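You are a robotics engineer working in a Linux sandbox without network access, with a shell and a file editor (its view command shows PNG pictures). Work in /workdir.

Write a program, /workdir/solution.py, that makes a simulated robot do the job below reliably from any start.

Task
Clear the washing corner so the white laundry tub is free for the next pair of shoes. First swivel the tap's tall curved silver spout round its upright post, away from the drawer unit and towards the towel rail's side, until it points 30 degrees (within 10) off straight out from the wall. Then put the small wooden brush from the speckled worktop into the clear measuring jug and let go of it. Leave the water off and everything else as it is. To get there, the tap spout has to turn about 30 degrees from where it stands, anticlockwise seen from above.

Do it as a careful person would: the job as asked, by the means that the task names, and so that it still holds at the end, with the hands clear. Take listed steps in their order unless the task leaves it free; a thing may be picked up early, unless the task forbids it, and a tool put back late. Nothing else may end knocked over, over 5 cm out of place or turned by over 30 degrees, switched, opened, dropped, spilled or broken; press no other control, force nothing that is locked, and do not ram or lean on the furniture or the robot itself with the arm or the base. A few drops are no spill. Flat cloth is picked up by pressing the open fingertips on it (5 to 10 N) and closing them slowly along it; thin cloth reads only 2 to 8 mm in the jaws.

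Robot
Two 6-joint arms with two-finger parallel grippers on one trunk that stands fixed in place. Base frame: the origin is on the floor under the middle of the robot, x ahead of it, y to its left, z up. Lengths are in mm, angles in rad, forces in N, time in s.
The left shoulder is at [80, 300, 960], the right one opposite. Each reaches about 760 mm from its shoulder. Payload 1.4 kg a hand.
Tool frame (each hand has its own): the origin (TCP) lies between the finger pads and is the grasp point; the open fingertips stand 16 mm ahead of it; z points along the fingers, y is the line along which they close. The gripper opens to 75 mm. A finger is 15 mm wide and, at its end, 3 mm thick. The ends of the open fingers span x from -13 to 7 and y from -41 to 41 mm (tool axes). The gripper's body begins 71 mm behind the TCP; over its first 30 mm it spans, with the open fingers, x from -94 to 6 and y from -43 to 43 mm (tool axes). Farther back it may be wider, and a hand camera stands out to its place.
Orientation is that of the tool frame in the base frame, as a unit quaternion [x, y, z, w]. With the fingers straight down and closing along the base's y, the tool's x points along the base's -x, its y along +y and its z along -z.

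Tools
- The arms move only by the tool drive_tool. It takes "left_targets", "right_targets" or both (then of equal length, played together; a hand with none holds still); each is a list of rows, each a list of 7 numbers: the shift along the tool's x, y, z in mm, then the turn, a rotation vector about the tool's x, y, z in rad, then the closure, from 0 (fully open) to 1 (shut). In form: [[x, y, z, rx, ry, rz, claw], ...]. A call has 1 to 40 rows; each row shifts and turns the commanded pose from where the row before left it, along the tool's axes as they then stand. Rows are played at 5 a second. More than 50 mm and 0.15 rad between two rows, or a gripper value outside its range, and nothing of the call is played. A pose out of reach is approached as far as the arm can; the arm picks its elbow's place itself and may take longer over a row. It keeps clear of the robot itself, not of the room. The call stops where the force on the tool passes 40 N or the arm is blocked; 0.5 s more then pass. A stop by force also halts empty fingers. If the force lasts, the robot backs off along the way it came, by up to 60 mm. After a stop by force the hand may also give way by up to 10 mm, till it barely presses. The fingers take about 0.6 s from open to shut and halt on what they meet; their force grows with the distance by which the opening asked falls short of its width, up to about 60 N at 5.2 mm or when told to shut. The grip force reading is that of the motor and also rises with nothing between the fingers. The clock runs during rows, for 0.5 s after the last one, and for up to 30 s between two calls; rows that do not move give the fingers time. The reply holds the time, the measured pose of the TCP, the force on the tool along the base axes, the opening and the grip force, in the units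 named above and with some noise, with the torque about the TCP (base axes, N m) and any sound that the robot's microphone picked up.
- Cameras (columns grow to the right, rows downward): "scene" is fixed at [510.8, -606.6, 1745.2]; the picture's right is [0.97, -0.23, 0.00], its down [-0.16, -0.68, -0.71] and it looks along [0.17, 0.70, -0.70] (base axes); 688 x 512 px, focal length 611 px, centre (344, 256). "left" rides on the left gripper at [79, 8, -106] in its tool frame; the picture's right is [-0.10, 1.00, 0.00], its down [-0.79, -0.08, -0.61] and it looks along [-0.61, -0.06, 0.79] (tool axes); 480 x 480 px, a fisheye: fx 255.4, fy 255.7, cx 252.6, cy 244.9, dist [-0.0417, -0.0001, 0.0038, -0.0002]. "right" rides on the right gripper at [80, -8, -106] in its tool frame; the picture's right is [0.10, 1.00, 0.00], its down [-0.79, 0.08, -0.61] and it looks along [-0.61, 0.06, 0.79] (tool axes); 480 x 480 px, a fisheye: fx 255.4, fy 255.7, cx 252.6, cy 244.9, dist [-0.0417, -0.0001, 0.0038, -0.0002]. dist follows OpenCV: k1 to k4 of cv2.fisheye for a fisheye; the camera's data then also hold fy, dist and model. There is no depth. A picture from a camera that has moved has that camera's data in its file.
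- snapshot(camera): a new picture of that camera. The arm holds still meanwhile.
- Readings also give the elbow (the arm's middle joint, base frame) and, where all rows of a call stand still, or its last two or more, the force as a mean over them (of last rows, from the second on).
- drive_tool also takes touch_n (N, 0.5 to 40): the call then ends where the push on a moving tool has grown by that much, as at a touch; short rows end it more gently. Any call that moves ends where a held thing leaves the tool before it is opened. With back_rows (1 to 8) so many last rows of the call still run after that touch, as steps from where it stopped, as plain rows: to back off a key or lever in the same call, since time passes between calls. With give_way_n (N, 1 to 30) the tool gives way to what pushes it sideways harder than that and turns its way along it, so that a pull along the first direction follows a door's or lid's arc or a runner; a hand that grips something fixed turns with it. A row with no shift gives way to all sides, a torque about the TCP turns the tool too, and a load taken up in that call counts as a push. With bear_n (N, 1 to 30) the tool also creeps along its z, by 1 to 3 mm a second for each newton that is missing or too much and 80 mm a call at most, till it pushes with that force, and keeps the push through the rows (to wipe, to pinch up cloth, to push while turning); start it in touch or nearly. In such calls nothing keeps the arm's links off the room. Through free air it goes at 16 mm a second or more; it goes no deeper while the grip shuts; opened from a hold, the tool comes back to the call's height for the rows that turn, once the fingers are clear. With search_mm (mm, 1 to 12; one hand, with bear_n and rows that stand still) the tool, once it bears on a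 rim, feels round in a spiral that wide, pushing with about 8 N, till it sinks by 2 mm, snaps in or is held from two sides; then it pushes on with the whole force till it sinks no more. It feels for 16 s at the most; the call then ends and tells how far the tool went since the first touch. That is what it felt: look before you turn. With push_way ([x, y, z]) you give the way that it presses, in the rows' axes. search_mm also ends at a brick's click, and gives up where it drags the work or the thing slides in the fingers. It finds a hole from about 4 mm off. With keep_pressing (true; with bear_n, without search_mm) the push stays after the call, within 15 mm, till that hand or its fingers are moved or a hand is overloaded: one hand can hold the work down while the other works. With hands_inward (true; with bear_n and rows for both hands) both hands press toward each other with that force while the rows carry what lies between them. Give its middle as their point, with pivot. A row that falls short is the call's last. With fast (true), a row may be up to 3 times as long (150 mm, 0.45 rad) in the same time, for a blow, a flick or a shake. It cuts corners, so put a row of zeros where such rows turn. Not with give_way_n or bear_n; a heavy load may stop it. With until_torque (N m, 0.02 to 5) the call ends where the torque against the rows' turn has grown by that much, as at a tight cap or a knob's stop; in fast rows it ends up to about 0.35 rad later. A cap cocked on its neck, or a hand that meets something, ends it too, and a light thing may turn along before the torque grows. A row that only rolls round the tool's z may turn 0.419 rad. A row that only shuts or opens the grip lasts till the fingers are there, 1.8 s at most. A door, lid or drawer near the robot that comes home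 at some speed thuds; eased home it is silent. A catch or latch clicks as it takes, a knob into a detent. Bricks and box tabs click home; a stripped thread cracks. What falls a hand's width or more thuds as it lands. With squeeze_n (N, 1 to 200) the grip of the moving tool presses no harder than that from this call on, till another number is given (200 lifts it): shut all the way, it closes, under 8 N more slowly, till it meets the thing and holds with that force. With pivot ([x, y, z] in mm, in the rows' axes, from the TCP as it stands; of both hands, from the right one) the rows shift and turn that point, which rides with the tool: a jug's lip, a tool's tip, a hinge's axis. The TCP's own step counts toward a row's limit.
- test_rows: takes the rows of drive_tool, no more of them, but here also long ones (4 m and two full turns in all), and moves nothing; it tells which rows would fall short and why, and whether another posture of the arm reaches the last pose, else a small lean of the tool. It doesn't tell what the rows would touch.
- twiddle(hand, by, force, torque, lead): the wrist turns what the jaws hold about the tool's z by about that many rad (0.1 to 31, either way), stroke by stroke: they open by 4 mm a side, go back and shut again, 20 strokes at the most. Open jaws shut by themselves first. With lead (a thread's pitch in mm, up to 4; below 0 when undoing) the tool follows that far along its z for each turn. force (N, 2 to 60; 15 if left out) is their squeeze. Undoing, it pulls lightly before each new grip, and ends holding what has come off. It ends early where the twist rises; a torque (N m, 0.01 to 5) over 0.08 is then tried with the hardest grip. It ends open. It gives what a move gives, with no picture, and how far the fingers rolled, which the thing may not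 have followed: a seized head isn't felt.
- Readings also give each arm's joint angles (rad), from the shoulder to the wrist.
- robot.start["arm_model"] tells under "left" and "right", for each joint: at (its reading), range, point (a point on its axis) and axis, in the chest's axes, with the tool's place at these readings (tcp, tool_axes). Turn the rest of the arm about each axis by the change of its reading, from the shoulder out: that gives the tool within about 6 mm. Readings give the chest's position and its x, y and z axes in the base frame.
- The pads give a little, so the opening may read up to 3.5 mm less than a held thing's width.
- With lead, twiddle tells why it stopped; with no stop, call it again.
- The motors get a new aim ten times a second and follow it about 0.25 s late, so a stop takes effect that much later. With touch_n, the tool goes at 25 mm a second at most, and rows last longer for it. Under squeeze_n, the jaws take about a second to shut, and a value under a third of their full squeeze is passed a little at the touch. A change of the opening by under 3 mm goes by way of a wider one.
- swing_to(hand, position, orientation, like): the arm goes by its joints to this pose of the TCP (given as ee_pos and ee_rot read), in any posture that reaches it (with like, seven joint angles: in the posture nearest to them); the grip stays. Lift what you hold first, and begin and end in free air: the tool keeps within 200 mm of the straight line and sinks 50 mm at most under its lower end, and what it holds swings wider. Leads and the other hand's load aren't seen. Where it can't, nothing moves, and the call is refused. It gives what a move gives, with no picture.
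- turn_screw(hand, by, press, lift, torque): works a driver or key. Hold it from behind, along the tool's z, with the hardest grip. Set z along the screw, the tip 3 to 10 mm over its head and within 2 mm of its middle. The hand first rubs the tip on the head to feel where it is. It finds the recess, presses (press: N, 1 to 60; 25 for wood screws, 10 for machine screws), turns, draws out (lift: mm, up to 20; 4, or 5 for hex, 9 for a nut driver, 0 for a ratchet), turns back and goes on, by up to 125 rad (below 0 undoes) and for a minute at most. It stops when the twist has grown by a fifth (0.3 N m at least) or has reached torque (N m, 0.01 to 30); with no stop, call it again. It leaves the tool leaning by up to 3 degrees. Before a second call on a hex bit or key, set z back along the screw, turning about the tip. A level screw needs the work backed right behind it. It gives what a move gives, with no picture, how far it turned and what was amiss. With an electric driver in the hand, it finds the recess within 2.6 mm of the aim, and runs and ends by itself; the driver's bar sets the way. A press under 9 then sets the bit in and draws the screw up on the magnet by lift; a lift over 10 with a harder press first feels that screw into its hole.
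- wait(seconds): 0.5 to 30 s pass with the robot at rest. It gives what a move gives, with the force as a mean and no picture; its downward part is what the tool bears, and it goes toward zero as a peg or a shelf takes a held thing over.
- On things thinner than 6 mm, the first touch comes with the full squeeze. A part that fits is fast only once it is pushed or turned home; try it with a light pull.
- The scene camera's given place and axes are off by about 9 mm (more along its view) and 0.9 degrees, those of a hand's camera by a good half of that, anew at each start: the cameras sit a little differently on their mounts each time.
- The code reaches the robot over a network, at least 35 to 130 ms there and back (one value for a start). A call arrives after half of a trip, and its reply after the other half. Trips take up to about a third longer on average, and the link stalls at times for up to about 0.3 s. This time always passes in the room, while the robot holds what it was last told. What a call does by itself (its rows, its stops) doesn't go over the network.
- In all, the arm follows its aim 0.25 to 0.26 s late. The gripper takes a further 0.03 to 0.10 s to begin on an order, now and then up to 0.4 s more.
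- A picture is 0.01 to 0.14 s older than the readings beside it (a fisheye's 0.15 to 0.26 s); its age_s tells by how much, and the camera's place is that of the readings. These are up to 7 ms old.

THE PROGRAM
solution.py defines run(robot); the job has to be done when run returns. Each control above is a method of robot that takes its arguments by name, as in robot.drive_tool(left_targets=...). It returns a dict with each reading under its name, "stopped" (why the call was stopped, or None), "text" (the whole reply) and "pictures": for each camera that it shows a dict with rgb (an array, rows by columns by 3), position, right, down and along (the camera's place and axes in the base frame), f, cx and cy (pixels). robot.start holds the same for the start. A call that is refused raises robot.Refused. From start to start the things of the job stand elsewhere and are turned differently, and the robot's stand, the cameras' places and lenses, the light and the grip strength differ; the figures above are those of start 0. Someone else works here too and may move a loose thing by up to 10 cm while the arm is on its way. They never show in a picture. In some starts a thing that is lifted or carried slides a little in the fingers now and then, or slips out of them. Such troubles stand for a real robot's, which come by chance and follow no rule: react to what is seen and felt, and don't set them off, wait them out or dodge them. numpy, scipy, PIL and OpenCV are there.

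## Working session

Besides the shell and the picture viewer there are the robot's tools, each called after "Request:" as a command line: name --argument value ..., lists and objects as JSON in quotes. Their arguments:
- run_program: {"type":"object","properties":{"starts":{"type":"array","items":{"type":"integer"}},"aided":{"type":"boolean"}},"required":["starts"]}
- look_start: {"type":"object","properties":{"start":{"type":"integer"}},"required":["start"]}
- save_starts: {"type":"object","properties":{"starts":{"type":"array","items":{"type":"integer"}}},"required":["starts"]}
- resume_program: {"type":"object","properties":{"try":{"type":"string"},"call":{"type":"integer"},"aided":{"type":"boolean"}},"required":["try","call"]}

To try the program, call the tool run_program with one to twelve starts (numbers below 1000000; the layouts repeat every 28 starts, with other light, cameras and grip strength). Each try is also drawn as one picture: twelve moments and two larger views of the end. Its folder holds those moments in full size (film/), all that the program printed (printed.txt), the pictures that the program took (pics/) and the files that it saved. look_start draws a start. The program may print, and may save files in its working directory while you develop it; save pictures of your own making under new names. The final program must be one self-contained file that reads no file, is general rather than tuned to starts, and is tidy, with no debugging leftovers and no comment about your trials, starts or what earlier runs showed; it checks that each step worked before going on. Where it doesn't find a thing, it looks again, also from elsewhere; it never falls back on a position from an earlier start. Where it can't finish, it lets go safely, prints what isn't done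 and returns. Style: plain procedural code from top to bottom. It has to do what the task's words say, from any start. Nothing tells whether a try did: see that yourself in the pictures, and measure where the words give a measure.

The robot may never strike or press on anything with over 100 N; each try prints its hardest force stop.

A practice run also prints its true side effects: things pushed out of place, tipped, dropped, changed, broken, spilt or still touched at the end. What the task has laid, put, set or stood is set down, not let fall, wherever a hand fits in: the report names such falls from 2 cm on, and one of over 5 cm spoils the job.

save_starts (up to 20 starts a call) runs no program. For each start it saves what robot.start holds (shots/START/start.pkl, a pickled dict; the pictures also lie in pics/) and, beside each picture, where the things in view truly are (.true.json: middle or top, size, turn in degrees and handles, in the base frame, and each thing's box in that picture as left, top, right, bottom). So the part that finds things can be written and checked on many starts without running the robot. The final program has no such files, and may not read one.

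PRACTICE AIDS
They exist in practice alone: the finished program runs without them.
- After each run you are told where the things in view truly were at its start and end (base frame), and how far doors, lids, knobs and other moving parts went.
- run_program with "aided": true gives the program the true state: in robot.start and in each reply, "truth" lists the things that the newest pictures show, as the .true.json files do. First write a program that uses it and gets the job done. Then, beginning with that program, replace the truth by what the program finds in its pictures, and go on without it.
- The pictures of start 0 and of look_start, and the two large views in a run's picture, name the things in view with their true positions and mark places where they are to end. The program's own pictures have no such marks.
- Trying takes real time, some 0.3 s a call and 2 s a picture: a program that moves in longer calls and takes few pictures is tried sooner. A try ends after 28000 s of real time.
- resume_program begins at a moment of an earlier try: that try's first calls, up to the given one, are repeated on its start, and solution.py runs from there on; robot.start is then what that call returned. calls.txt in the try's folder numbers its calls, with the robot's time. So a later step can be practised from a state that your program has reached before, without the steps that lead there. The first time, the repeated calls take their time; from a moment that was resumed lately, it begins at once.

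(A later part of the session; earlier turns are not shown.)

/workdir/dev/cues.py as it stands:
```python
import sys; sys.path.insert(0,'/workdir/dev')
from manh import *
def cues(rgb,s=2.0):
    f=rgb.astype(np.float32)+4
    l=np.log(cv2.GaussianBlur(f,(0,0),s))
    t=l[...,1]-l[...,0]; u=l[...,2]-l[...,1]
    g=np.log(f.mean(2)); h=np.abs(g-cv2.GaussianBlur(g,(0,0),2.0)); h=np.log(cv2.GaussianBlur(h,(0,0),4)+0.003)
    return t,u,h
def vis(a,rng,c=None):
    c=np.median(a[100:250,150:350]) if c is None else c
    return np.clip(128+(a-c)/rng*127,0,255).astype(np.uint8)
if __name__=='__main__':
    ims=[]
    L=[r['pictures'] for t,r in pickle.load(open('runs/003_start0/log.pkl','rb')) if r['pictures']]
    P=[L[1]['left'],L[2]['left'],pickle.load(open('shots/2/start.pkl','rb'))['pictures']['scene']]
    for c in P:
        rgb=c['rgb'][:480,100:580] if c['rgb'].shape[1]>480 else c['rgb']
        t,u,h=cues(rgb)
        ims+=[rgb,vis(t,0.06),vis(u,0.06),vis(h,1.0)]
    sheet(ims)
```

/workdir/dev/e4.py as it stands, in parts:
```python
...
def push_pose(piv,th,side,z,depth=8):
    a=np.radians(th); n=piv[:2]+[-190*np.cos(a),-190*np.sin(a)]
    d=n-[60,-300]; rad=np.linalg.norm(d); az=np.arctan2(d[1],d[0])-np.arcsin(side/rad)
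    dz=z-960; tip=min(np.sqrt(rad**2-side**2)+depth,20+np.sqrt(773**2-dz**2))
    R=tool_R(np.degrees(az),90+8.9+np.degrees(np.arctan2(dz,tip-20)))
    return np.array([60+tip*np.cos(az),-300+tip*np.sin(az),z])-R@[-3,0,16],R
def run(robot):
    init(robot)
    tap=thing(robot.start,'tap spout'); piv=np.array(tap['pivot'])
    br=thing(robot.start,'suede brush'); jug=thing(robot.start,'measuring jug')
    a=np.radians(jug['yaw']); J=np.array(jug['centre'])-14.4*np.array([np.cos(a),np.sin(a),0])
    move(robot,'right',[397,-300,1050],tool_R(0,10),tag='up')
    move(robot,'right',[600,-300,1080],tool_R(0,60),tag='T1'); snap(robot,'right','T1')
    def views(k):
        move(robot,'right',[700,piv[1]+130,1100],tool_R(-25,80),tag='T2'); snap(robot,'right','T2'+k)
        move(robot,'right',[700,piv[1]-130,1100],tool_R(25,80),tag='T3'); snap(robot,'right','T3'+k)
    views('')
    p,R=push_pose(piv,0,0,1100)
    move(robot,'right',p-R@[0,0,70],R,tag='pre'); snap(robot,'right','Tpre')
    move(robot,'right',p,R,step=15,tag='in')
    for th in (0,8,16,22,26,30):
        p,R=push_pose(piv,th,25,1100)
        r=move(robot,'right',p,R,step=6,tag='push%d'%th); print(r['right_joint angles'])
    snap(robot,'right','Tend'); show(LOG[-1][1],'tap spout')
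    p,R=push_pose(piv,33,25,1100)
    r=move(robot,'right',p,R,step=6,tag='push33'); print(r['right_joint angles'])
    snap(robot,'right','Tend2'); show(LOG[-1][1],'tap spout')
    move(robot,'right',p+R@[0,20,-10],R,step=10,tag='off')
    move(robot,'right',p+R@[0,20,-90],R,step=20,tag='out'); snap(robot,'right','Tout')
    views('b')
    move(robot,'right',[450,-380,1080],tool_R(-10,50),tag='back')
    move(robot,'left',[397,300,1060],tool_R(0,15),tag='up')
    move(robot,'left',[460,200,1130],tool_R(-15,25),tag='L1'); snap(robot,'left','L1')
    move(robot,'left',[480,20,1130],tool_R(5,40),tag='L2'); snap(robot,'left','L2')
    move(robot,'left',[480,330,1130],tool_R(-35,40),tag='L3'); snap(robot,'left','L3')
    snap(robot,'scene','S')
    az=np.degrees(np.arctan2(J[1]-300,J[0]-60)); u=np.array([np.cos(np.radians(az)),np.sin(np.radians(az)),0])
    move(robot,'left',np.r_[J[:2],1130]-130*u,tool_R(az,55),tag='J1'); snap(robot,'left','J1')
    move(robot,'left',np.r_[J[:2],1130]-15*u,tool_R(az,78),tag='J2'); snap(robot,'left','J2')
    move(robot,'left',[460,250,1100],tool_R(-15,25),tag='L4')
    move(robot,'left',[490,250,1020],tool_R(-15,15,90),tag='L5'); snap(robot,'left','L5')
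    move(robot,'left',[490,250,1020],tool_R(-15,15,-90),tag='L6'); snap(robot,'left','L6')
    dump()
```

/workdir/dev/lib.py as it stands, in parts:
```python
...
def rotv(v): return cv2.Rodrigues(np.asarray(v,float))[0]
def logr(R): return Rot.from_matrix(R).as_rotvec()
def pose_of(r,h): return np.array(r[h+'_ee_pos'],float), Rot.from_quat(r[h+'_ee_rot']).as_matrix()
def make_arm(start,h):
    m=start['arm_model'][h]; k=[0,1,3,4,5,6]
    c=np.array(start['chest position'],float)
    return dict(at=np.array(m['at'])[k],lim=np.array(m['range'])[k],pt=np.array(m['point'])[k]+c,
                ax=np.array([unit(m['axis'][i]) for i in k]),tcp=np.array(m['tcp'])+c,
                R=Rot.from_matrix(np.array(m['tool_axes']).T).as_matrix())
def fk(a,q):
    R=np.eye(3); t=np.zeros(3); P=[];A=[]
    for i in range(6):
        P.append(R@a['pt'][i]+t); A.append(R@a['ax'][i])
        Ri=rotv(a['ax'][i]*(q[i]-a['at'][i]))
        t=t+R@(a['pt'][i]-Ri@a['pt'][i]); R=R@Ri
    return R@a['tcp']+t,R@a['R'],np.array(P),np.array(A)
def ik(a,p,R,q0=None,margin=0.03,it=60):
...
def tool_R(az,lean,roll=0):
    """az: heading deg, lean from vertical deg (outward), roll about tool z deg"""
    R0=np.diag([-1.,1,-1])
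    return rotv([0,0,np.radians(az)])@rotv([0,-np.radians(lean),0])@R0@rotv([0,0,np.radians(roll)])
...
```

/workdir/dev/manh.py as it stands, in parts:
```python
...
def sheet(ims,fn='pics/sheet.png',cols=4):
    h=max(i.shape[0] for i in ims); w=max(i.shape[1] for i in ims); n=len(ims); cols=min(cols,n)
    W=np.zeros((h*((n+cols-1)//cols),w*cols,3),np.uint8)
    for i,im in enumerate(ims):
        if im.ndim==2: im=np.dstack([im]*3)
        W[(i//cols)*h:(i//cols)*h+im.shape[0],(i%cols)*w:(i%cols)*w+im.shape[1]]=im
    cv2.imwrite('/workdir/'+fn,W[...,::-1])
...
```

Request:
run_program --starts '[31,32]' --aided true

```text
start 31: the program ran to its end; ended at 53 s after 44 calls; force stops 0; side effects: none; picture: runs/006_start31/film.png
truly, at the start (base frame, mm): tap spout middle [917.0, -350.0, 1130.0], turned to 0.0 degrees (shut 0.0, open 60.0); suede brush middle [520.0, 20.0, 885.0], turned -180.0 degrees; measuring jug middle [627.0, 151.0, 942.0], turned 161.0 degrees; kettle switch middle [623.0, 319.0, 908.0], turned to 0.0 degrees (shut 0.0, open 14.0); kettle base middle [679.0, 416.0, 881.0], turned -60.0 degrees; kettle middle [695.0, 388.0, 984.0], turned -60.0 degrees; top drawer middle [692.0, 260.0, 744.0], slid to 0.0 (shut 0.0, open 445.0); kettle lid middle [681.0, 413.0, 1085.0], turned to -0.0 degrees (shut 0.0, open 82.0); second drawer middle [692.0, 260.0, 609.0], slid to 0.0 (shut 0.0, open 445.0)
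truly, at the end (base frame, mm): tap spout middle [924.0, -382.0, 1130.0], turned to 24.4 degrees (shut 0.0, open 60.0); suede brush middle [520.0, 20.0, 885.0], turned -180.0 degrees; measuring jug middle [627.0, 151.0, 942.0], turned 161.0 degrees; kettle switch middle [623.0, 319.0, 908.0], turned to 0.0 degrees (shut 0.0, open 14.0); kettle middle [695.0, 388.0, 984.0], turned -60.0 degrees; kettle lid middle [681.0, 413.0, 1085.0], turned to -0.0 degrees (shut 0.0, open 82.0); kettle base middle [679.0, 416.0, 881.0], turned -60.0 degrees; top drawer middle [692.0, 260.0, 744.0], slid to 0.0 (shut 0.0, open 445.0); second drawer middle [692.0, 260.0, 609.0], slid to 0.0 (shut 0.0, open 445.0)
truly, parts that move: tap spout turns from 0 (shut) to 60 (open) degrees: 0 at the start, 0 to 24.4 on the way, 24.4 at the end; kettle switch turns from 0 (shut) to 14 (open) degrees: 0 at the start, 0 to 0 on the way, 0 at the end; top drawer slides from 0 (shut) to 445 (open) mm: 0 at the start, 0 to 0 on the way, 0 at the end; kettle lid turns from 0 (shut) to 82 (open) degrees: -0 at the start, -0 to -0 on the way, -0 at the end; second drawer slides from 0 (shut) to 445 (open) mm: 0 at the start, 0 to 0 on the way, 0 at the end; hot tap turns from 0 (shut) to 85 (open) degrees: 0 at the start, 0 to 0 on the way, 0 at the end; cold tap turns from 0 (shut) to 85 (open) degrees: -0 at the start, -0 to -0 on the way, -0 at the end
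0.897, -0.733, 1.593, -0.005]
push8 right t 15.3 err [-0.5 10.6  7.4] [-0.2 -0.4  0.3] F [-8.9, 1.7, -0.3] open 75.0 0.1 stop None []
[-0.119, 1.068, 0.0, 0.86, -0.707, 1.581, -0.005]
push16 right t 16.8 err [-1.2 12.6  8. ] [-0.2 -0.6  0.5] F [-11.0, 2.5, -0.8] open 75.0 0.1 stop None []
[-0.15, 1.119, 0.0, 0.761, -0.66, 1.578, -0.005]
push22 right t 18.2 err [-0.4 11.9  8.2] [-0.4 -1.   0.6] F [-11.9, 3.1, -0.1] open 75.0 0.0 stop None []
[-0.175, 1.208, 0.0, 0.588, -0.585, 1.576, -0.005]
push26 right t 19.2 err [ 0.1 14.7 10.3] [-0.4 -1.2  0.6] F [-12.5, 3.8, -0.8] open 75.0 0.0 stop None []
[-0.183, 1.26, 0.0, 0.48, -0.529, 1.58, -0.005]
push30 right t 20.2 err [ 2.2 17.   6.6] [-0.3 -0.9  0.9] F [-2.4, 1.8, -0.3] open 75.0 0.0 stop None []
[-0.194, 1.276, 0.0, 0.456, -0.511, 1.576, -0.003]
    tap spout {'centre': [923.0, -379.0, 1130.0], 'now': 21.6}
push33 right t 21.2 err [ 3.  18.7  3.7] [-0.3 -0.9  1.4] F [1.2, 1.5, 0.0] open 75.0 0.0 stop None []
[-0.202, 1.279, 0.0, 0.459, -0.522, 1.569, -0.002]
    tap spout {'centre': [924.0, -381.0, 1130.0], 'now': 23.4}
off right t 22.4 err [ 2.3  1.4 -6.2] [ 0.3  0.4 -0.5] F [13.8, -3.1, 1.0] open 75.0 0.0 stop None []
out right t 23.9 err [  3.2   3.2 -13.1] [ 0.5  1.2 -0.6] F [10.6, -2.0, -2.4] open 75.0 0.0 stop None []
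T2 right t 25.9 err [2.3 2.8 6.4] [ 0.  -0.6 -0.4] F [-13.1, -4.6, -3.5] open 75.0 0.0 stop None []
T3 right t 28.2 err [-1.2  6.7 13.9] [-0.9 -1.4 -1.1] F [-3.3, 1.8, -0.3] open 75.0 0.1 stop None []
back right t 30.5 err [5.1 5.9 1.8] [-0.3 -0.6 -0.3] F [6.0, -1.3, 3.3] open 75.0 0.0 stop None []
up left t 32.1 err [ 0.4  0.6 -5.9] [ 0.   0.7 -0.1] F [-0.5, 1.1, -2.6] open 75.0 0.2 stop None []
L1 left t 33.3 err [-25.2  41.2 -28.6] [0.3 3.6 6. ] F [-7.8, 1.1, -6.7] open 75.0 0.0 stop None []
L2 left t 35.1 err [-14.5  72.8 -29.5] [-0.1  6.1  2.3] F [-6.9, 4.9, -6.0] open 75.0 0.0 stop None []
L3 left t 37.6 err [-29.8  72.2 -29.3] [0.9 5.8 3.2] F [-2.4, -1.5, -2.3] open 75.0 0.1 stop None []
J1 left t 39.4 err [-20.8  74.  -38.2] [0.5 6.6 2.1] F [5.3, 1.2, 4.1] open 75.0 0.0 stop None []
J2 left t 40.8 err [-23.3  80.9 -42.7] [0.7 5.7 2.4] F [-4.3, 1.1, -0.7] open 75.0 0.0 stop None []
L4 left t 43.3 err [-26.9  70.7 -26.6] [-0.3  5.7  2.5] F [-3.3, -0.6, -2.3] open 75.0 0.0 stop None []
L5 left t 46.9 err [-36.4  73.8 -34.6] [-0.3  6.5  3.1] F [5.7, -0.1, 3.0] open 75.0 0.1 stop None []
L6 left t 53.3 err [-34.7  73.4 -35. ] [0.5 6.8 1.9] F [3.8, 0.6, 1.0] open 75.0 0.0 stop None []

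start 32: the program ran to its end; ended at 55 s after 44 calls; force stops 0; side effects: none; picture: runs/006_start32/film.png
truly, at the start (base frame, mm): tap spout middle [917.0, -250.0, 1130.0], turned to 0.0 degrees (shut 0.0, open 60.0); suede brush middle [520.0, 120.0, 885.0], turned -180.0 degrees; measuring jug middle [654.0, 227.0, 942.0], turned 97.0 degrees; kettle switch middle [623.0, 419.0, 908.0], turned to 0.0 degrees (shut 0.0, open 14.0); top drawer middle [692.0, 360.0, 744.0], slid to 0.0 (shut 0.0, open 445.0); kettle base middle [679.0, 516.0, 881.0], turned -60.0 degrees; kettle middle [695.0, 488.0, 984.0], turned -60.0 degrees; kettle lid middle [681.0, 513.0, 1085.0], turned to -0.0 degrees (shut 0.0, open 82.0); second drawer middle [692.0, 360.0, 609.0], slid to 0.0 (shut 0.0, open 445.0)
truly, at the end (base frame, mm): tap spout middle [927.0, -288.0, 1130.0], turned to 29.0 degrees (shut 0.0, open 60.0); suede brush middle [520.0, 120.0, 885.0], turned -180.0 degrees; measuring jug middle [654.0, 227.0, 942.0], turned 97.0 degrees; kettle switch middle [623.0, 419.0, 908.0], turned to 0.0 degrees (shut 0.0, open 14.0); kettle middle [695.0, 488.0, 984.0], turned -60.0 degrees; kettle lid middle [681.0, 513.0, 1085.0], turned to -0.0 degrees (shut 0.0, open 82.0); kettle base middle [679.0, 516.0, 881.0], turned -60.0 degrees; top drawer middle [692.0, 360.0, 744.0], slid to 0.0 (shut 0.0, open 445.0); second drawer middle [692.0, 360.0, 609.0], slid to 0.0 (shut 0.0, open 445.0)
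truly, parts that move: tap spout turns from 0 (shut) to 60 (open) degrees: 0 at the start, 0 to 29 on the way, 29 at the end; kettle switch turns from 0 (shut) to 14 (open) degrees: 0 at the start, 0 to 0 on the way, 0 at the end; top drawer slides from 0 (shut) to 445 (open) mm: 0 at the start, 0 to 0 on the way, 0 at the end; kettle lid turns from 0 (shut) to 82 (open) degrees: -0 at the start, -0 to -0 on the way, -0 at the end; second drawer slides from 0 (shut) to 445 (open) mm: 0 at the start, 0 to 0 on the way, 0 at the end; cold tap turns from 0 (shut) to 85 (open) degrees: -0 at the start, -0 to -0 on the way, -0 at the end; hot tap turns from 0 (shut) to 85 (open) degrees: 0 at the start, 0 to 0 on the way, 0 at the end
, 1.03, 0.0, 0.934, -0.74, 1.548, 0.012]
push8 right t 15.1 err [-2.9  4.   6.1] [-0.2 -0.1  1.6] F [-9.9, 0.1, -0.3] open 75.0 0.1 stop None []
[-0.003, 1.037, 0.0, 0.918, -0.73, 1.539, 0.009]
push16 right t 16.7 err [-3.3  4.7  6.5] [-0.3 -0.5  1.9] F [-14.5, 1.8, -0.9] open 75.0 0.1 stop None []
[-0.037, 1.068, 0.0, 0.862, -0.71, 1.539, 0.005]
push22 right t 18.1 err [-2.8  5.2  7.3] [-0.3 -0.5  1.5] F [-4.3, 0.7, -0.8] open 75.0 0.1 stop None []
[-0.059, 1.117, 0.0, 0.768, -0.665, 1.545, 0.003]
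push26 right t 19.3 err [-2.4  5.9  7.7] [-0.3 -0.6  1.8] F [-3.8, 1.6, 0.5] open 75.0 0.1 stop None []
[-0.075, 1.168, 0.0, 0.665, -0.611, 1.541, 0.005]
push30 right t 20.7 err [-1.8  5.8  3.5] [-0.   0.   1.6] F [-16.7, 2.8, -0.6] open 75.0 0.0 stop None []
[-0.089, 1.243, 0.0, 0.52, -0.527, 1.546, 0.009]
    tap spout {'centre': [925.0, -285.0, 1130.0], 'now': 26.7}
push33 right t 21.8 err [-0.9  8.8  4.2] [-0.2  0.1  2. ] F [1.1, 1.7, 0.2] open 75.0 0.0 stop None []
[-0.096, 1.262, 0.0, 0.476, -0.503, 1.543, 0.007]
    tap spout {'centre': [926.0, -287.0, 1130.0], 'now': 28.0}
off right t 23.1 err [  2.4  -5.1 -15.2] [0.4 2.  0.8] F [17.8, -2.8, -0.7] open 75.0 0.1 stop None []
out right t 24.6 err [ 2.3 -4.7 -3.9] [0.3 0.8 1. ] F [8.1, -0.7, -2.0] open 75.0 0.0 stop None []
T2 right t 26.7 err [-3.8 -4.7  9.6] [ 0.6 -1.2  0.8] F [-9.0, -5.3, -2.0] open 75.0 0.1 stop None []
T3 right t 29.0 err [-2.1 -2.3  4.5] [-0.2 -0.2  0.1] F [-12.0, 3.7, -4.1] open 75.0 0.1 stop None []
back right t 31.3 err [ 2.8 -8.9  2.8] [-0.2  0.2  0.9] F [4.9, -1.9, 3.5] open 75.0 0.1 stop None []
up left t 32.9 err [ 1.  -0.7 -6. ] [ 0.3  1.1 -0.2] F [-5.6, -1.0, -4.0] open 75.0 0.1 stop None []
L1 left t 34.1 err [-26.   40.9 -28.6] [0.4 3.3 6.3] F [-5.3, 0.2, -4.1] open 75.0 0.2 stop None []
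L2 left t 36.0 err [-10.8  72.9 -28.5] [-0.4  5.5  2.3] F [2.3, -1.2, 2.7] open 75.0 0.0 stop None []
L3 left t 38.5 err [-27.   73.7 -31.5] [0.6 6.  2.8] F [-5.5, -3.3, -6.0] open 75.0 0.0 stop None []
J1 left t 40.5 err [-20.5  76.6 -38.3] [0.  6.4 2. ] F [4.3, 0.1, 1.1] open 75.0 0.1 stop None []
J2 left t 42.0 err [-23.5  82.7 -40.9] [0.3 5.5 2.4] F [0.4, 1.0, 1.6] open 75.0 0.1 stop None []
L4 left t 44.5 err [-23.2  70.  -27.5] [-0.   5.3  2.4] F [1.3, 0.0, 1.1] open 75.0 0.1 stop None []
L5 left t 48.2 err [-32.5  74.1 -34.5] [-0.3  6.5  3.1] F [8.1, 0.8, 3.2] open 75.0 0.0 stop None []
L6 left t 54.7 err [-32.4  72.1 -34.8] [0.4 6.3 2.2] F [6.3, 1.5, 2.0] open 75.0 0.1 stop None []
```

```bash
cd /workdir; head -8 runs/006_start31/printed.txt; python3 - <<'E'
import pickle
L=pickle.load(open('runs/006_start31/log.pkl','rb'))
base=set(L[1][1].keys())
for t,r in L[1:]:
    if 'time_s' in r and 'left_ee_pos' in r:
        ex={k:r[k] for k in r if k not in base and 'joints allow' not in k}
        lines=[l for l in r['text'].split('\n') if not l.startswith(('left','right','chest','time'))]
        if ex or lines: print(t,ex,lines)
E
```

```text
up right t 1.7 err [-0.8 -0.5 -3.2] [0.3 0.6 0.3] F [-6.1, 1.3, -5.7] open 75.0 0.1 stop None []
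T1 right t 3.8 err [-1.3  0.2  7.8] [-0.  -0.7  0.3] F [-6.9, 0.9, -1.8] open 75.0 0.1 stop None []
T2 right t 5.8 err [-1.4  0.9  4.6] [ 0.1 -0.1  0.4] F [-2.0, -1.8, 0.6] open 75.0 0.0 stop None []
T3 right t 8.1 err [-1.3  2.3 -3.4] [ 0.2  0.8 -1.2] F [-4.3, 1.9, -1.1] open 75.0 0.0 stop None []
pre right t 10.3 err [ 0.4  5.  10.5] [ 0.1 -0.8 -0.3] F [-2.5, -1.1, 3.0] open 75.0 0.1 stop None []
in right t 12.1 err [-1.8  5.1  6.5] [ 0.1 -0.6 -0.4] F [-15.3, 0.2, -0.5] open 75.0 0.0 stop None []
push0 right t 13.7 err [0.1 5.5 6.4] [ 0.1 -0.7 -0.6] F [-8.7, 1.4, 0.9] open 75.0 0.1 stop None []
[-0.087, 1.052, 0.0, 0.897, -0.733, 1.593, -0.005]
T3 {'right hand out of reach, approached as far as the arm can': 'row 8 (row 8: the arm is stretched; short by 4.0 mm and 0.017 rad)'} []
L1 {'left hand out of reach, approached as far as the arm can': 'row 3 (row 3: joint 4 at its end (1 is at the shoulder); short by 21.0 mm and 0.052 rad)'} []
L2 {'left hand out of reach, approached as far as the arm can': 'row 6 (row 6: joint 4 at its end (1 is at the shoulder); short by 32.0 mm and 0.07 rad)'} []
```

```bash
cd /workdir
cat > dev/mot.py <<'E'
CMD={}; GRIP={'left':0.0,'right':0.0}; LOG=[]; ARM={}; Q={}; LAST={}; OUT=[]
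def say(*a): OUT.append(' '.join(str(x) for x in a))
def init(robot):
    for h in ('left','right'):
        CMD[h]=pose_of(robot.start,h); ARM[h]=make_arm(robot.start,h); Q[h]=ARM[h]['at']; LAST[h]=robot.start
    LOG.append(('start',robot.start))
def reach(h,p,R):
    q,e=ik(ARM[h],np.asarray(p,float),R); return q if e<0.5 else None
def least(h,p,az,lo=0,roll=0):
    for lean in range(lo,110,2):
        if reach(h,p,tool_R(az,lean,roll)) is not None: return tool_R(az,lean+2,roll)
def play(robot,h,poses,grip=None,still=0,tag='',**kw):
    if grip is not None: GRIP[h]=grip
    rows=[]; p0,R0=CMD[h]
    for p,R in poses:
        rows.append([*map(float,R0.T@(p-p0)),*map(float,logr(R0.T@R)),GRIP[h]]); p0,R0=p,R
    CMD[h]=(p0,R0); rows+=[[0,0,0,0,0,0,GRIP[h]]]*still
    for i in range(0,len(rows),40):
        r=robot.drive_tool(**{h+'_targets':rows[i:i+40]},**kw)
        short=[r[k] for k in r if 'out of reach' in k]
        if r['stopped'] or short: print(tag,'STOP',r['stopped'],short); CMD[h]=pose_of(r,h); break
    pp,RR=pose_of(r,h); LAST[h]=r
    say(tag,h,'t',r['time_s'],'err',np.round(pp-p0,1),np.round(np.degrees(logr(RR@R0.T)),1),'F',r[h+'_wrist_force'],'open',r[h+'_opening'],r[h+'_grip_force'])
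    LOG.append((tag,r)); return r
def move(robot,h,p,R,step=35,turn=0.11,**kw):
    p0,R0=CMD[h]; w=logr(R0.T@R); p=np.asarray(p,float)
    n=int(max(1,np.ceil(np.linalg.norm(p-p0)/step),np.ceil(np.linalg.norm(w)/turn)))
    return play(robot,h,[(p0+(p-p0)*s,R0@rotv(w*s)) for s in np.arange(1,n+1)/n],**kw)
def travel(robot,h,p,R,**kw):
    q0=ik(ARM[h],*CMD[h])[0]; q1,e=ik(ARM[h],np.asarray(p,float),R)
    if e>0.5: print(kw.get('tag'),'unreachable',round(e,1))
    for n in range(1,200):
        P=[CMD[h]]+[fk(ARM[h],q0+(q1-q0)*s)[:2] for s in np.arange(1,n+1)/n]
        if all(np.linalg.norm(a[0]-b[0])<40 and np.linalg.norm(logr(a[1].T@b[1]))<0.13 for a,b in zip(P,P[1:])): break
    return play(robot,h,P[1:],**kw)
def snap(robot,c,tag=''):
    r=robot.snapshot(camera=c); LOG.append((tag,r)); return r
def dump():
    pickle.dump(LOG,open('log.pkl','wb')); open('out.txt','w').write('\n'.join(OUT)+'\n')
def thing(r,n):
    t=[t for t in r.get('truth',[]) if t['name']==n]
    return t[0] if t else None
def show(r,*names):
    for n in names:
        t=thing(r,n)
        say('   ',n,t and {k:t[k] for k in t if k in('centre','yaw','tilt','now','foot_top_z')})
E
python3 - <<'E'
s=open('/workdir/dev/e4.py').read()
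s=s[:s.index('def run')]+'''def run(robot):
    init(robot)
    tap=thing(robot.start,'tap spout'); piv=np.array(tap['pivot'])
    br=thing(robot.start,'suede brush'); jug=thing(robot.start,'measuring jug')
    a=np.radians(jug['yaw']); J=np.array(jug['centre'])-14.4*np.array([np.cos(a),np.sin(a),0])
    move(robot,'right',[390,-300,1030],tool_R(0,12),tag='up')
    travel(robot,'right',[600,-300,1080],tool_R(0,60),tag='T1'); snap(robot,'right','T1')
    def views(k):
        travel(robot,'right',[690,piv[1]+100,1090],tool_R(-20,80),tag='T2'); snap(robot,'right','T2'+k)
        travel(robot,'right',[680,piv[1]-130,1090],tool_R(15,82),tag='T3'); snap(robot,'right','T3'+k)
    views('')
    p,R=push_pose(piv,0,0,1100)
    travel(robot,'right',p-R@[0,0,70],R,tag='pre'); snap(robot,'right','Tpre')
    move(robot,'right',p,R,step=15,tag='in')
    off=np.zeros(3)
    for th in (0,10,20,26,30,30):
        p,R=push_pose(piv,th,25,1100)
        r=move(robot,'right',p+off,R,step=6,tag='push%d'%th)
        e=p-pose_of(r,'right')[0]; say(np.round(e,1),r['right_joint angles'])
        off=off+R[:,1]*(e@R[:,1])
    snap(robot,'right','Tend'); show(LOG[-1][1],'tap spout')
    move(robot,'right',p+R@[0,20,-10],R,step=10,tag='off')
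    move(robot,'right',p+R@[0,20,-90],R,step=20,tag='out'); snap(robot,'right','Tout')
    views('b')
    travel(robot,'right',[450,-380,1080],tool_R(-10,50),tag='back')
    move(robot,'left',[390,300,1030],tool_R(0,12),tag='up')
    for t,p,az in (('L1',[460,200,1120],-15),('L2',[480,30,1120],0),('L3',[470,340,1120],-30)):
        travel(robot,'left',p,least('left',p,az),tag=t); snap(robot,'left',t)
    snap(robot,'scene','S')
    az=np.degrees(np.arctan2(J[1]-300,J[0]-60)); u=np.array([np.cos(np.radians(az)),np.sin(np.radians(az)),0])
    p=np.r_[J[:2],1130]-130*u; travel(robot,'left',p,least('left',p,az,50),tag='J1'); snap(robot,'left','J1')
    p=np.r_[J[:2],1130]-15*u; travel(robot,'left',p,least('left',p,az,55),tag='J2'); snap(robot,'left','J2')
    p=[490,250,1040]; travel(robot,'left',p,least('left',p,-15,0,90),tag='L5'); snap(robot,'left','L5')
    travel(robot,'left',p,least('left',p,-15,0,-90),tag='L6'); snap(robot,'left','L6')
    dump()
'''
open('/workdir/dev/e4.py','w').write(s)
E
cat dev/lib.py dev/mot.py dev/e4.py > solution.py
```

```text
(no output)
```

Request:
run_program --starts '[35,2,10,18,13,19]' --aided true

```text
start 35: the program ran to its end; ended at 50 s after 41 calls; force stops 0; side effects: none; picture: runs/007_start35/film.png
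truly, at the start (base frame, mm): tap spout middle [917.0, -350.0, 1130.0], turned to 0.0 degrees (shut 0.0, open 60.0); suede brush middle [503.0, 87.0, 885.0], turned -89.0 degrees; measuring jug middle [696.0, 39.0, 942.0], turned 54.0 degrees; kettle switch middle [623.0, 319.0, 908.0], turned to 0.0 degrees (shut 0.0, open 14.0); kettle base middle [679.0, 416.0, 881.0], turned -60.0 degrees; kettle middle [695.0, 388.0, 984.0], turned -60.0 degrees; top drawer middle [692.0, 260.0, 744.0], slid to 0.0 (shut 0.0, open 445.0); kettle lid middle [681.0, 413.0, 1085.0], turned to -0.0 degrees (shut 0.0, open 82.0); second drawer middle [692.0, 260.0, 609.0], slid to 0.0 (shut 0.0, open 445.0)
truly, at the end (base frame, mm): tap spout middle [929.0, -391.0, 1130.0], turned to 31.7 degrees (shut 0.0, open 60.0); suede brush middle [503.0, 87.0, 885.0], turned -89.0 degrees; measuring jug middle [696.0, 39.0, 942.0], turned 54.0 degrees; kettle switch middle [623.0, 319.0, 908.0], turned to 0.0 degrees (shut 0.0, open 14.0); kettle lid middle [681.0, 413.0, 1085.0], turned to -0.0 degrees (shut 0.0, open 82.0); kettle middle [695.0, 388.0, 984.0], turned -60.0 degrees; kettle base middle [679.0, 416.0, 881.0], turned -60.0 degrees; top drawer middle [692.0, 260.0, 744.0], slid to 0.0 (shut 0.0, open 445.0)
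truly, parts that move: tap spout turns from 0 (shut) to 60 (open) degrees: 0 at the start, 0 to 31.7 on the way, 31.7 at the end; kettle switch turns from 0 (shut) to 14 (open) degrees: 0 at the start, 0 to 0 on the way, 0 at the end; top drawer slides from 0 (shut) to 445 (open) mm: 0 at the start, 0 to 0 on the way, 0 at the end; kettle lid turns from 0 (shut) to 82 (open) degrees: -0 at the start, -0 to -0 on the way, -0 at the end; second drawer slides from 0 (shut) to 445 (open) mm: 0 at the start, 0 to 0 on the way, 0 at the end; hot tap turns from 0 (shut) to 85 (open) degrees: 0 at the start, 0 to 0 on the way, 0 at the end; cold tap turns from 0 (shut) to 85 (open) degrees: -0 at the start, -0 to -0 on the way, -0 at the end

start 2: the program ran to its end; ended at 51 s after 41 calls; force stops 0; side effects: none; picture: runs/007_start2/film.png
truly, at the start (base frame, mm): tap spout middle [917.0, -300.0, 1130.0], turned to 0.0 degrees (shut 0.0, open 60.0); suede brush middle [520.0, 70.0, 885.0], turned -180.0 degrees; measuring jug middle [602.0, 188.0, 942.0], turned 22.0 degrees; kettle switch middle [623.0, 369.0, 908.0], turned to 0.0 degrees (shut 0.0, open 14.0); kettle base middle [679.0, 466.0, 881.0], turned -60.0 degrees; top drawer middle [692.0, 310.0, 744.0], slid to 0.0 (shut 0.0, open 445.0); kettle middle [695.0, 438.0, 984.0], turned -60.0 degrees; kettle lid middle [681.0, 463.0, 1085.0], turned to -0.0 degrees (shut 0.0, open 82.0); second drawer middle [692.0, 310.0, 609.0], slid to 0.0 (shut 0.0, open 445.0)
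truly, at the end (base frame, mm): tap spout middle [928.0, -339.0, 1130.0], turned to 30.0 degrees (shut 0.0, open 60.0); suede brush middle [520.0, 70.0, 885.0], turned -180.0 degrees; measuring jug middle [656.0, 165.0, 942.0], turned 22.0 degrees; kettle switch middle [623.0, 369.0, 908.0], turned to 0.0 degrees (shut 0.0, open 14.0); kettle lid middle [681.0, 463.0, 1085.0], turned to -0.0 degrees (shut 0.0, open 82.0); kettle middle [695.0, 438.0, 984.0], turned -60.0 degrees; kettle base middle [679.0, 466.0, 881.0], turned -60.0 degrees; top drawer middle [692.0, 310.0, 744.0], slid to 0.0 (shut 0.0, open 445.0); funnel middle [888.0, 150.0, 932.0], turned -180.0 degrees
truly, parts that move: tap spout turns from 0 (shut) to 60 (open) degrees: 0 at the start, 0 to 30 on the way, 30 at the end; kettle switch turns from 0 (shut) to 14 (open) degrees: 0 at the start, 0 to 0 on the way, 0 at the end; top drawer slides from 0 (shut) to 445 (open) mm: 0 at the start, 0 to 0 on the way, 0 at the end; kettle lid turns from 0 (shut) to 82 (open) degrees: -0 at the start, -0 to -0 on the way, -0 at the end; second drawer slides from 0 (shut) to 445 (open) mm: 0 at the start, 0 to 0 on the way, 0 at the end; cold tap turns from 0 (shut) to 85 (open) degrees: -0 at the start, -0 to -0 on the way, -0 at the end; hot tap turns from 0 (shut) to 85 (open) degrees: 0 at the start, 0 to 0 on the way, 0 at the end

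start 10: the program ran to its end; ended at 49 s after 41 calls; force stops 0; side effects: none; picture: runs/007_start10/film.png
truly, at the start (base frame, mm): tap spout middle [917.0, -250.0, 1130.0], turned to 0.0 degrees (shut 0.0, open 60.0); suede brush middle [652.0, 102.0, 885.0], turned -1.0 degrees; measuring jug middle [704.0, 220.0, 942.0], turned 18.0 degrees; kettle switch middle [623.0, 419.0, 908.0], turned to 0.0 degrees (shut 0.0, open 14.0); top drawer middle [692.0, 360.0, 744.0], slid to 0.0 (shut 0.0, open 445.0); kettle base middle [679.0, 516.0, 881.0], turned -60.0 degrees; kettle middle [695.0, 488.0, 984.0], turned -60.0 degrees; kettle lid middle [681.0, 513.0, 1085.0], turned to -0.0 degrees (shut 0.0, open 82.0); second drawer middle [692.0, 360.0, 609.0], slid to 0.0 (shut 0.0, open 445.0)
truly, at the end (base frame, mm): tap spout middle [927.0, -289.0, 1130.0], turned to 29.7 degrees (shut 0.0, open 60.0); suede brush middle [652.0, 102.0, 885.0], turned -1.0 degrees; measuring jug middle [704.0, 220.0, 942.0], turned 18.0 degrees; kettle switch middle [623.0, 419.0, 908.0], turned to 0.0 degrees (shut 0.0, open 14.0); kettle lid middle [681.0, 513.0, 1085.0], turned to -0.0 degrees (shut 0.0, open 82.0); kettle middle [695.0, 488.0, 984.0], turned -60.0 degrees; kettle base middle [679.0, 516.0, 881.0], turned -60.0 degrees; top drawer middle [692.0, 360.0, 744.0], slid to 0.0 (shut 0.0, open 445.0); funnel middle [888.0, 200.0, 932.0], turned -180.0 degrees
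truly, parts that move: tap spout turns from 0 (shut) to 60 (open) degrees: 0 at the start, 0 to 29.7 on the way, 29.7 at the end; kettle switch turns from 0 (shut) to 14 (open) degrees: 0 at the start, 0 to 0 on the way, 0 at the end; top drawer slides from 0 (shut) to 445 (open) mm: 0 at the start, 0 to 0 on the way, 0 at the end; kettle lid turns from 0 (shut) to 82 (open) degrees: -0 at the start, -0 to -0 on the way, -0 at the end; second drawer slides from 0 (shut) to 445 (open) mm: 0 at the start, 0 to 0 on the way, 0 at the end; cold tap turns from 0 (shut) to 85 (open) degrees: -0 at the start, -0 to -0 on the way, -0 at the end; hot tap turns from 0 (shut) to 85 (open) degrees: 0 at the start, 0 to 0 on the way, 0 at the end

start 18: the program ran to its end; ended at 48 s after 41 calls; force stops 0; side effects: none; picture: runs/007_start18/film.png
truly, at the start (base frame, mm): tap spout middle [917.0, -300.0, 1130.0], turned to 0.0 degrees (shut 0.0, open 60.0); suede brush middle [563.0, 40.0, 885.0], turned -4.0 degrees; measuring jug middle [555.0, 174.0, 942.0], turned 179.0 degrees; kettle switch middle [623.0, 369.0, 908.0], turned to 0.0 degrees (shut 0.0, open 14.0); kettle base middle [679.0, 466.0, 881.0], turned -60.0 degrees; top drawer middle [692.0, 310.0, 744.0], slid to 0.0 (shut 0.0, open 445.0); kettle middle [695.0, 438.0, 984.0], turned -60.0 degrees; kettle lid middle [681.0, 463.0, 1085.0], turned to -0.0 degrees (shut 0.0, open 82.0); second drawer middle [692.0, 310.0, 609.0], slid to 0.0 (shut 0.0, open 445.0)
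truly, at the end (base frame, mm): tap spout middle [927.0, -337.0, 1130.0], turned to 28.6 degrees (shut 0.0, open 60.0); suede brush middle [563.0, 40.0, 885.0], turned -4.0 degrees; measuring jug middle [555.0, 174.0, 942.0], turned 179.0 degrees; kettle switch middle [623.0, 369.0, 908.0], turned to 0.0 degrees (shut 0.0, open 14.0); kettle lid middle [681.0, 463.0, 1085.0], turned to -0.0 degrees (shut 0.0, open 82.0); kettle middle [695.0, 438.0, 984.0], turned -60.0 degrees; kettle base middle [679.0, 466.0, 881.0], turned -60.0 degrees; top drawer middle [692.0, 310.0, 744.0], slid to 0.0 (shut 0.0, open 445.0); funnel middle [888.0, 150.0, 932.0], turned -180.0 degrees
truly, parts that move: tap spout turns from 0 (shut) to 60 (open) degrees: 0 at the start, 0 to 28.6 on the way, 28.6 at the end; kettle switch turns from 0 (shut) to 14 (open) degrees: 0 at the start, 0 to 0 on the way, 0 at the end; top drawer slides from 0 (shut) to 445 (open) mm: 0 at the start, 0 to 0 on the way, 0 at the end; kettle lid turns from 0 (shut) to 82 (open) degrees: -0 at the start, -0 to -0 on the way, -0 at the end; second drawer slides from 0 (shut) to 445 (open) mm: 0 at the start, 0 to 0 on the way, 0 at the end; hot tap turns from 0 (shut) to 85 (open) degrees: 0 at the start, 0 to 0 on the way, 0 at the end; cold tap turns from 0 (shut) to 85 (open) degrees: -0 at the start, -0 to -0 on the way, -0 at the end

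start 13: the program ran to its end; ended at 50 s after 41 calls; force stops 0; side effects: none; picture: runs/007_start13/film.png
truly, at the start (base frame, mm): tap spout middle [917.0, -300.0, 1130.0], turned to 0.0 degrees (shut 0.0, open 60.0); suede brush middle [520.0, 70.0, 885.0], turned -180.0 degrees; measuring jug middle [728.0, 104.0, 942.0], turned 92.0 degrees; kettle switch middle [623.0, 369.0, 908.0], turned to 0.0 degrees (shut 0.0, open 14.0); top drawer middle [692.0, 310.0, 744.0], slid to 0.0 (shut 0.0, open 445.0); kettle base middle [679.0, 466.0, 881.0], turned -60.0 degrees; kettle middle [695.0, 438.0, 984.0], turned -60.0 degrees; kettle lid middle [681.0, 463.0, 1085.0], turned to -0.0 degrees (shut 0.0, open 82.0); second drawer middle [692.0, 310.0, 609.0], slid to 0.0 (shut 0.0, open 445.0)
truly, at the end (base frame, mm): tap spout middle [926.0, -336.0, 1130.0], turned to 27.1 degrees (shut 0.0, open 60.0); suede brush middle [520.0, 70.0, 885.0], turned -180.0 degrees; measuring jug middle [728.0, 104.0, 942.0], turned 92.0 degrees; kettle switch middle [623.0, 369.0, 908.0], turned to 0.0 degrees (shut 0.0, open 14.0); kettle lid middle [681.0, 463.0, 1085.0], turned to -0.0 degrees (shut 0.0, open 82.0); kettle middle [695.0, 438.0, 984.0], turned -60.0 degrees; kettle base middle [679.0, 466.0, 881.0], turned -60.0 degrees; top drawer middle [692.0, 310.0, 744.0], slid to 0.0 (shut 0.0, open 445.0); funnel middle [888.0, 150.0, 932.0], turned -180.0 degrees
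truly, parts that move: tap spout turns from 0 (shut) to 60 (open) degrees: 0 at the start, 0 to 27.1 on the way, 27.1 at the end; kettle switch turns from 0 (shut) to 14 (open) degrees: 0 at the start, 0 to 0 on the way, 0 at the end; top drawer slides from 0 (shut) to 445 (open) mm: 0 at the start, 0 to 0 on the way, 0 at the end; kettle lid turns from 0 (shut) to 82 (open) degrees: -0 at the start, -0 to -0 on the way, -0 at the end; second drawer slides from 0 (shut) to 445 (open) mm: 0 at the start, 0 to 0 on the way, 0 at the end; cold tap turns from 0 (shut) to 85 (open) degrees: -0 at the start, -0 to -0 on the way, -0 at the end; hot tap turns from 0 (shut) to 85 (open) degrees: 0 at the start, 0 to 0 on the way, 0 at the end

start 19: the program ran to its end; ended at 52 s after 41 calls; force stops 0; side effects: none; picture: runs/007_start19/film.png
truly, at the start (base frame, mm): tap spout middle [917.0, -300.0, 1130.0], turned to 0.0 degrees (shut 0.0, open 60.0); suede brush middle [508.0, 203.0, 885.0], turned -40.0 degrees; measuring jug middle [679.0, 190.0, 942.0], turned -7.0 degrees; kettle switch middle [623.0, 369.0, 908.0], turned to 0.0 degrees (shut 0.0, open 14.0); top drawer middle [692.0, 310.0, 744.0], slid to 0.0 (shut 0.0, open 445.0); kettle base middle [679.0, 466.0, 881.0], turned -60.0 degrees; kettle middle [695.0, 438.0, 984.0], turned -60.0 degrees; kettle lid middle [681.0, 463.0, 1085.0], turned to -0.0 degrees (shut 0.0, open 82.0); second drawer middle [692.0, 310.0, 609.0], slid to 0.0 (shut 0.0, open 445.0)
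truly, at the end (base frame, mm): tap spout middle [926.0, -337.0, 1130.0], turned to 28.0 degrees (shut 0.0, open 60.0); suede brush middle [508.0, 203.0, 885.0], turned -40.0 degrees; measuring jug middle [679.0, 190.0, 942.0], turned -7.0 degrees; kettle switch middle [623.0, 369.0, 908.0], turned to 0.0 degrees (shut 0.0, open 14.0); kettle lid middle [681.0, 463.0, 1085.0], turned to -0.0 degrees (shut 0.0, open 82.0); kettle middle [695.0, 438.0, 984.0], turned -60.0 degrees; kettle base middle [679.0, 466.0, 881.0], turned -60.0 degrees; top drawer middle [692.0, 310.0, 744.0], slid to 0.0 (shut 0.0, open 445.0); funnel middle [888.0, 150.0, 932.0], turned -180.0 degrees
truly, parts that move: tap spout turns from 0 (shut) to 60 (open) degrees: 0 at the start, 0 to 28 on the way, 28 at the end; kettle switch turns from 0 (shut) to 14 (open) degrees: 0 at the start, 0 to 0 on the way, 0 at the end; top drawer slides from 0 (shut) to 445 (open) mm: 0 at the start, 0 to 0 on the way, 0 at the end; kettle lid turns from 0 (shut) to 82 (open) degrees: -0 at the start, -0 to -0 on the way, -0 at the end; second drawer slides from 0 (shut) to 445 (open) mm: 0 at the start, 0 to 0 on the way, 0 at the end; cold tap turns from 0 (shut) to 85 (open) degrees: -0 at the start, -0 to -0 on the way, -0 at the end; hot tap turns from 0 (shut) to 85 (open) degrees: 0 at the start, 0 to 0 on the way, 0 at the end
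```

```bash
cd /workdir
cat > dev/data.py <<'E'
import sys,glob; sys.path.insert(0,'/workdir/dev')
from manh import *
np.set_printoptions(precision=1,suppress=True,linewidth=200)
def load(d):
    LOG=pickle.load(open(d+'/log.pkl','rb')); st=LOG[0][1]; out=[]
    for tag,r in LOG:
        for k,c in r['pictures'].items():
            out.append((tag,k,c,{t['name']:t for t in r.get('truth',[])}))
    return st,out
def jug_axis(t):
    a=np.radians(t['yaw']); return np.array(t['centre'][:2])-14.4*np.array([np.cos(a),np.sin(a)])
E
cat > dev/v.py <<'E'
from data import *
from cues import cues,vis
ims=[]
for s in (35,18,13):
    st,P=load(f'runs/007_start{s}')
    for tag,k,c,T in P:
        if tag in('L1','L2','L3','J1','J2','L5'):
            ims.append(cv2.resize(vis(cues(c['rgb'],1.5)[0],0.06),(320,320),interpolation=cv2.INTER_AREA))
    print(s,[T['measuring jug']['centre'] for tag,k,c,T in P if 'measuring jug' in T][-1])
st,P=load(f'runs/007_start2'); print([(tag,T['measuring jug']['centre'][:2]) for tag,k,c,T in P if 'measuring jug' in T])
sheet(ims,cols=6)
E
rm pics/sheet.png; python3 dev/v.py
```

```text
35 [696.0, 39.0, 942.0]
18 [555.0, 174.0, 942.0]
13 [728.0, 104.0, 942.0]
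[('start', [602.0, 188.0]), ('start', [602.0, 188.0]), ('start', [602.0, 188.0]), ('T1', [602.0, 188.0]), ('T2', [602.0, 188.0]), ('T3', [602.0, 188.0]), ('Tpre', [602.0, 188.0]), ('Tend', [602.0, 188.0]), ('Tout', [602.0, 188.0]), ('T2b', [602.0, 188.0]), ('T3b', [602.0, 188.0]), ('L1', [602.0, 188.0]), ('L2', [602.0, 188.0]), ('L3', [602.0, 188.0]), ('S', [602.0, 188.0]), ('J1', [602.0, 188.0]), ('J2', [602.0, 188.0]), ('L5', [656.0, 165.0]), ('L6', [656.0, 165.0])]
```

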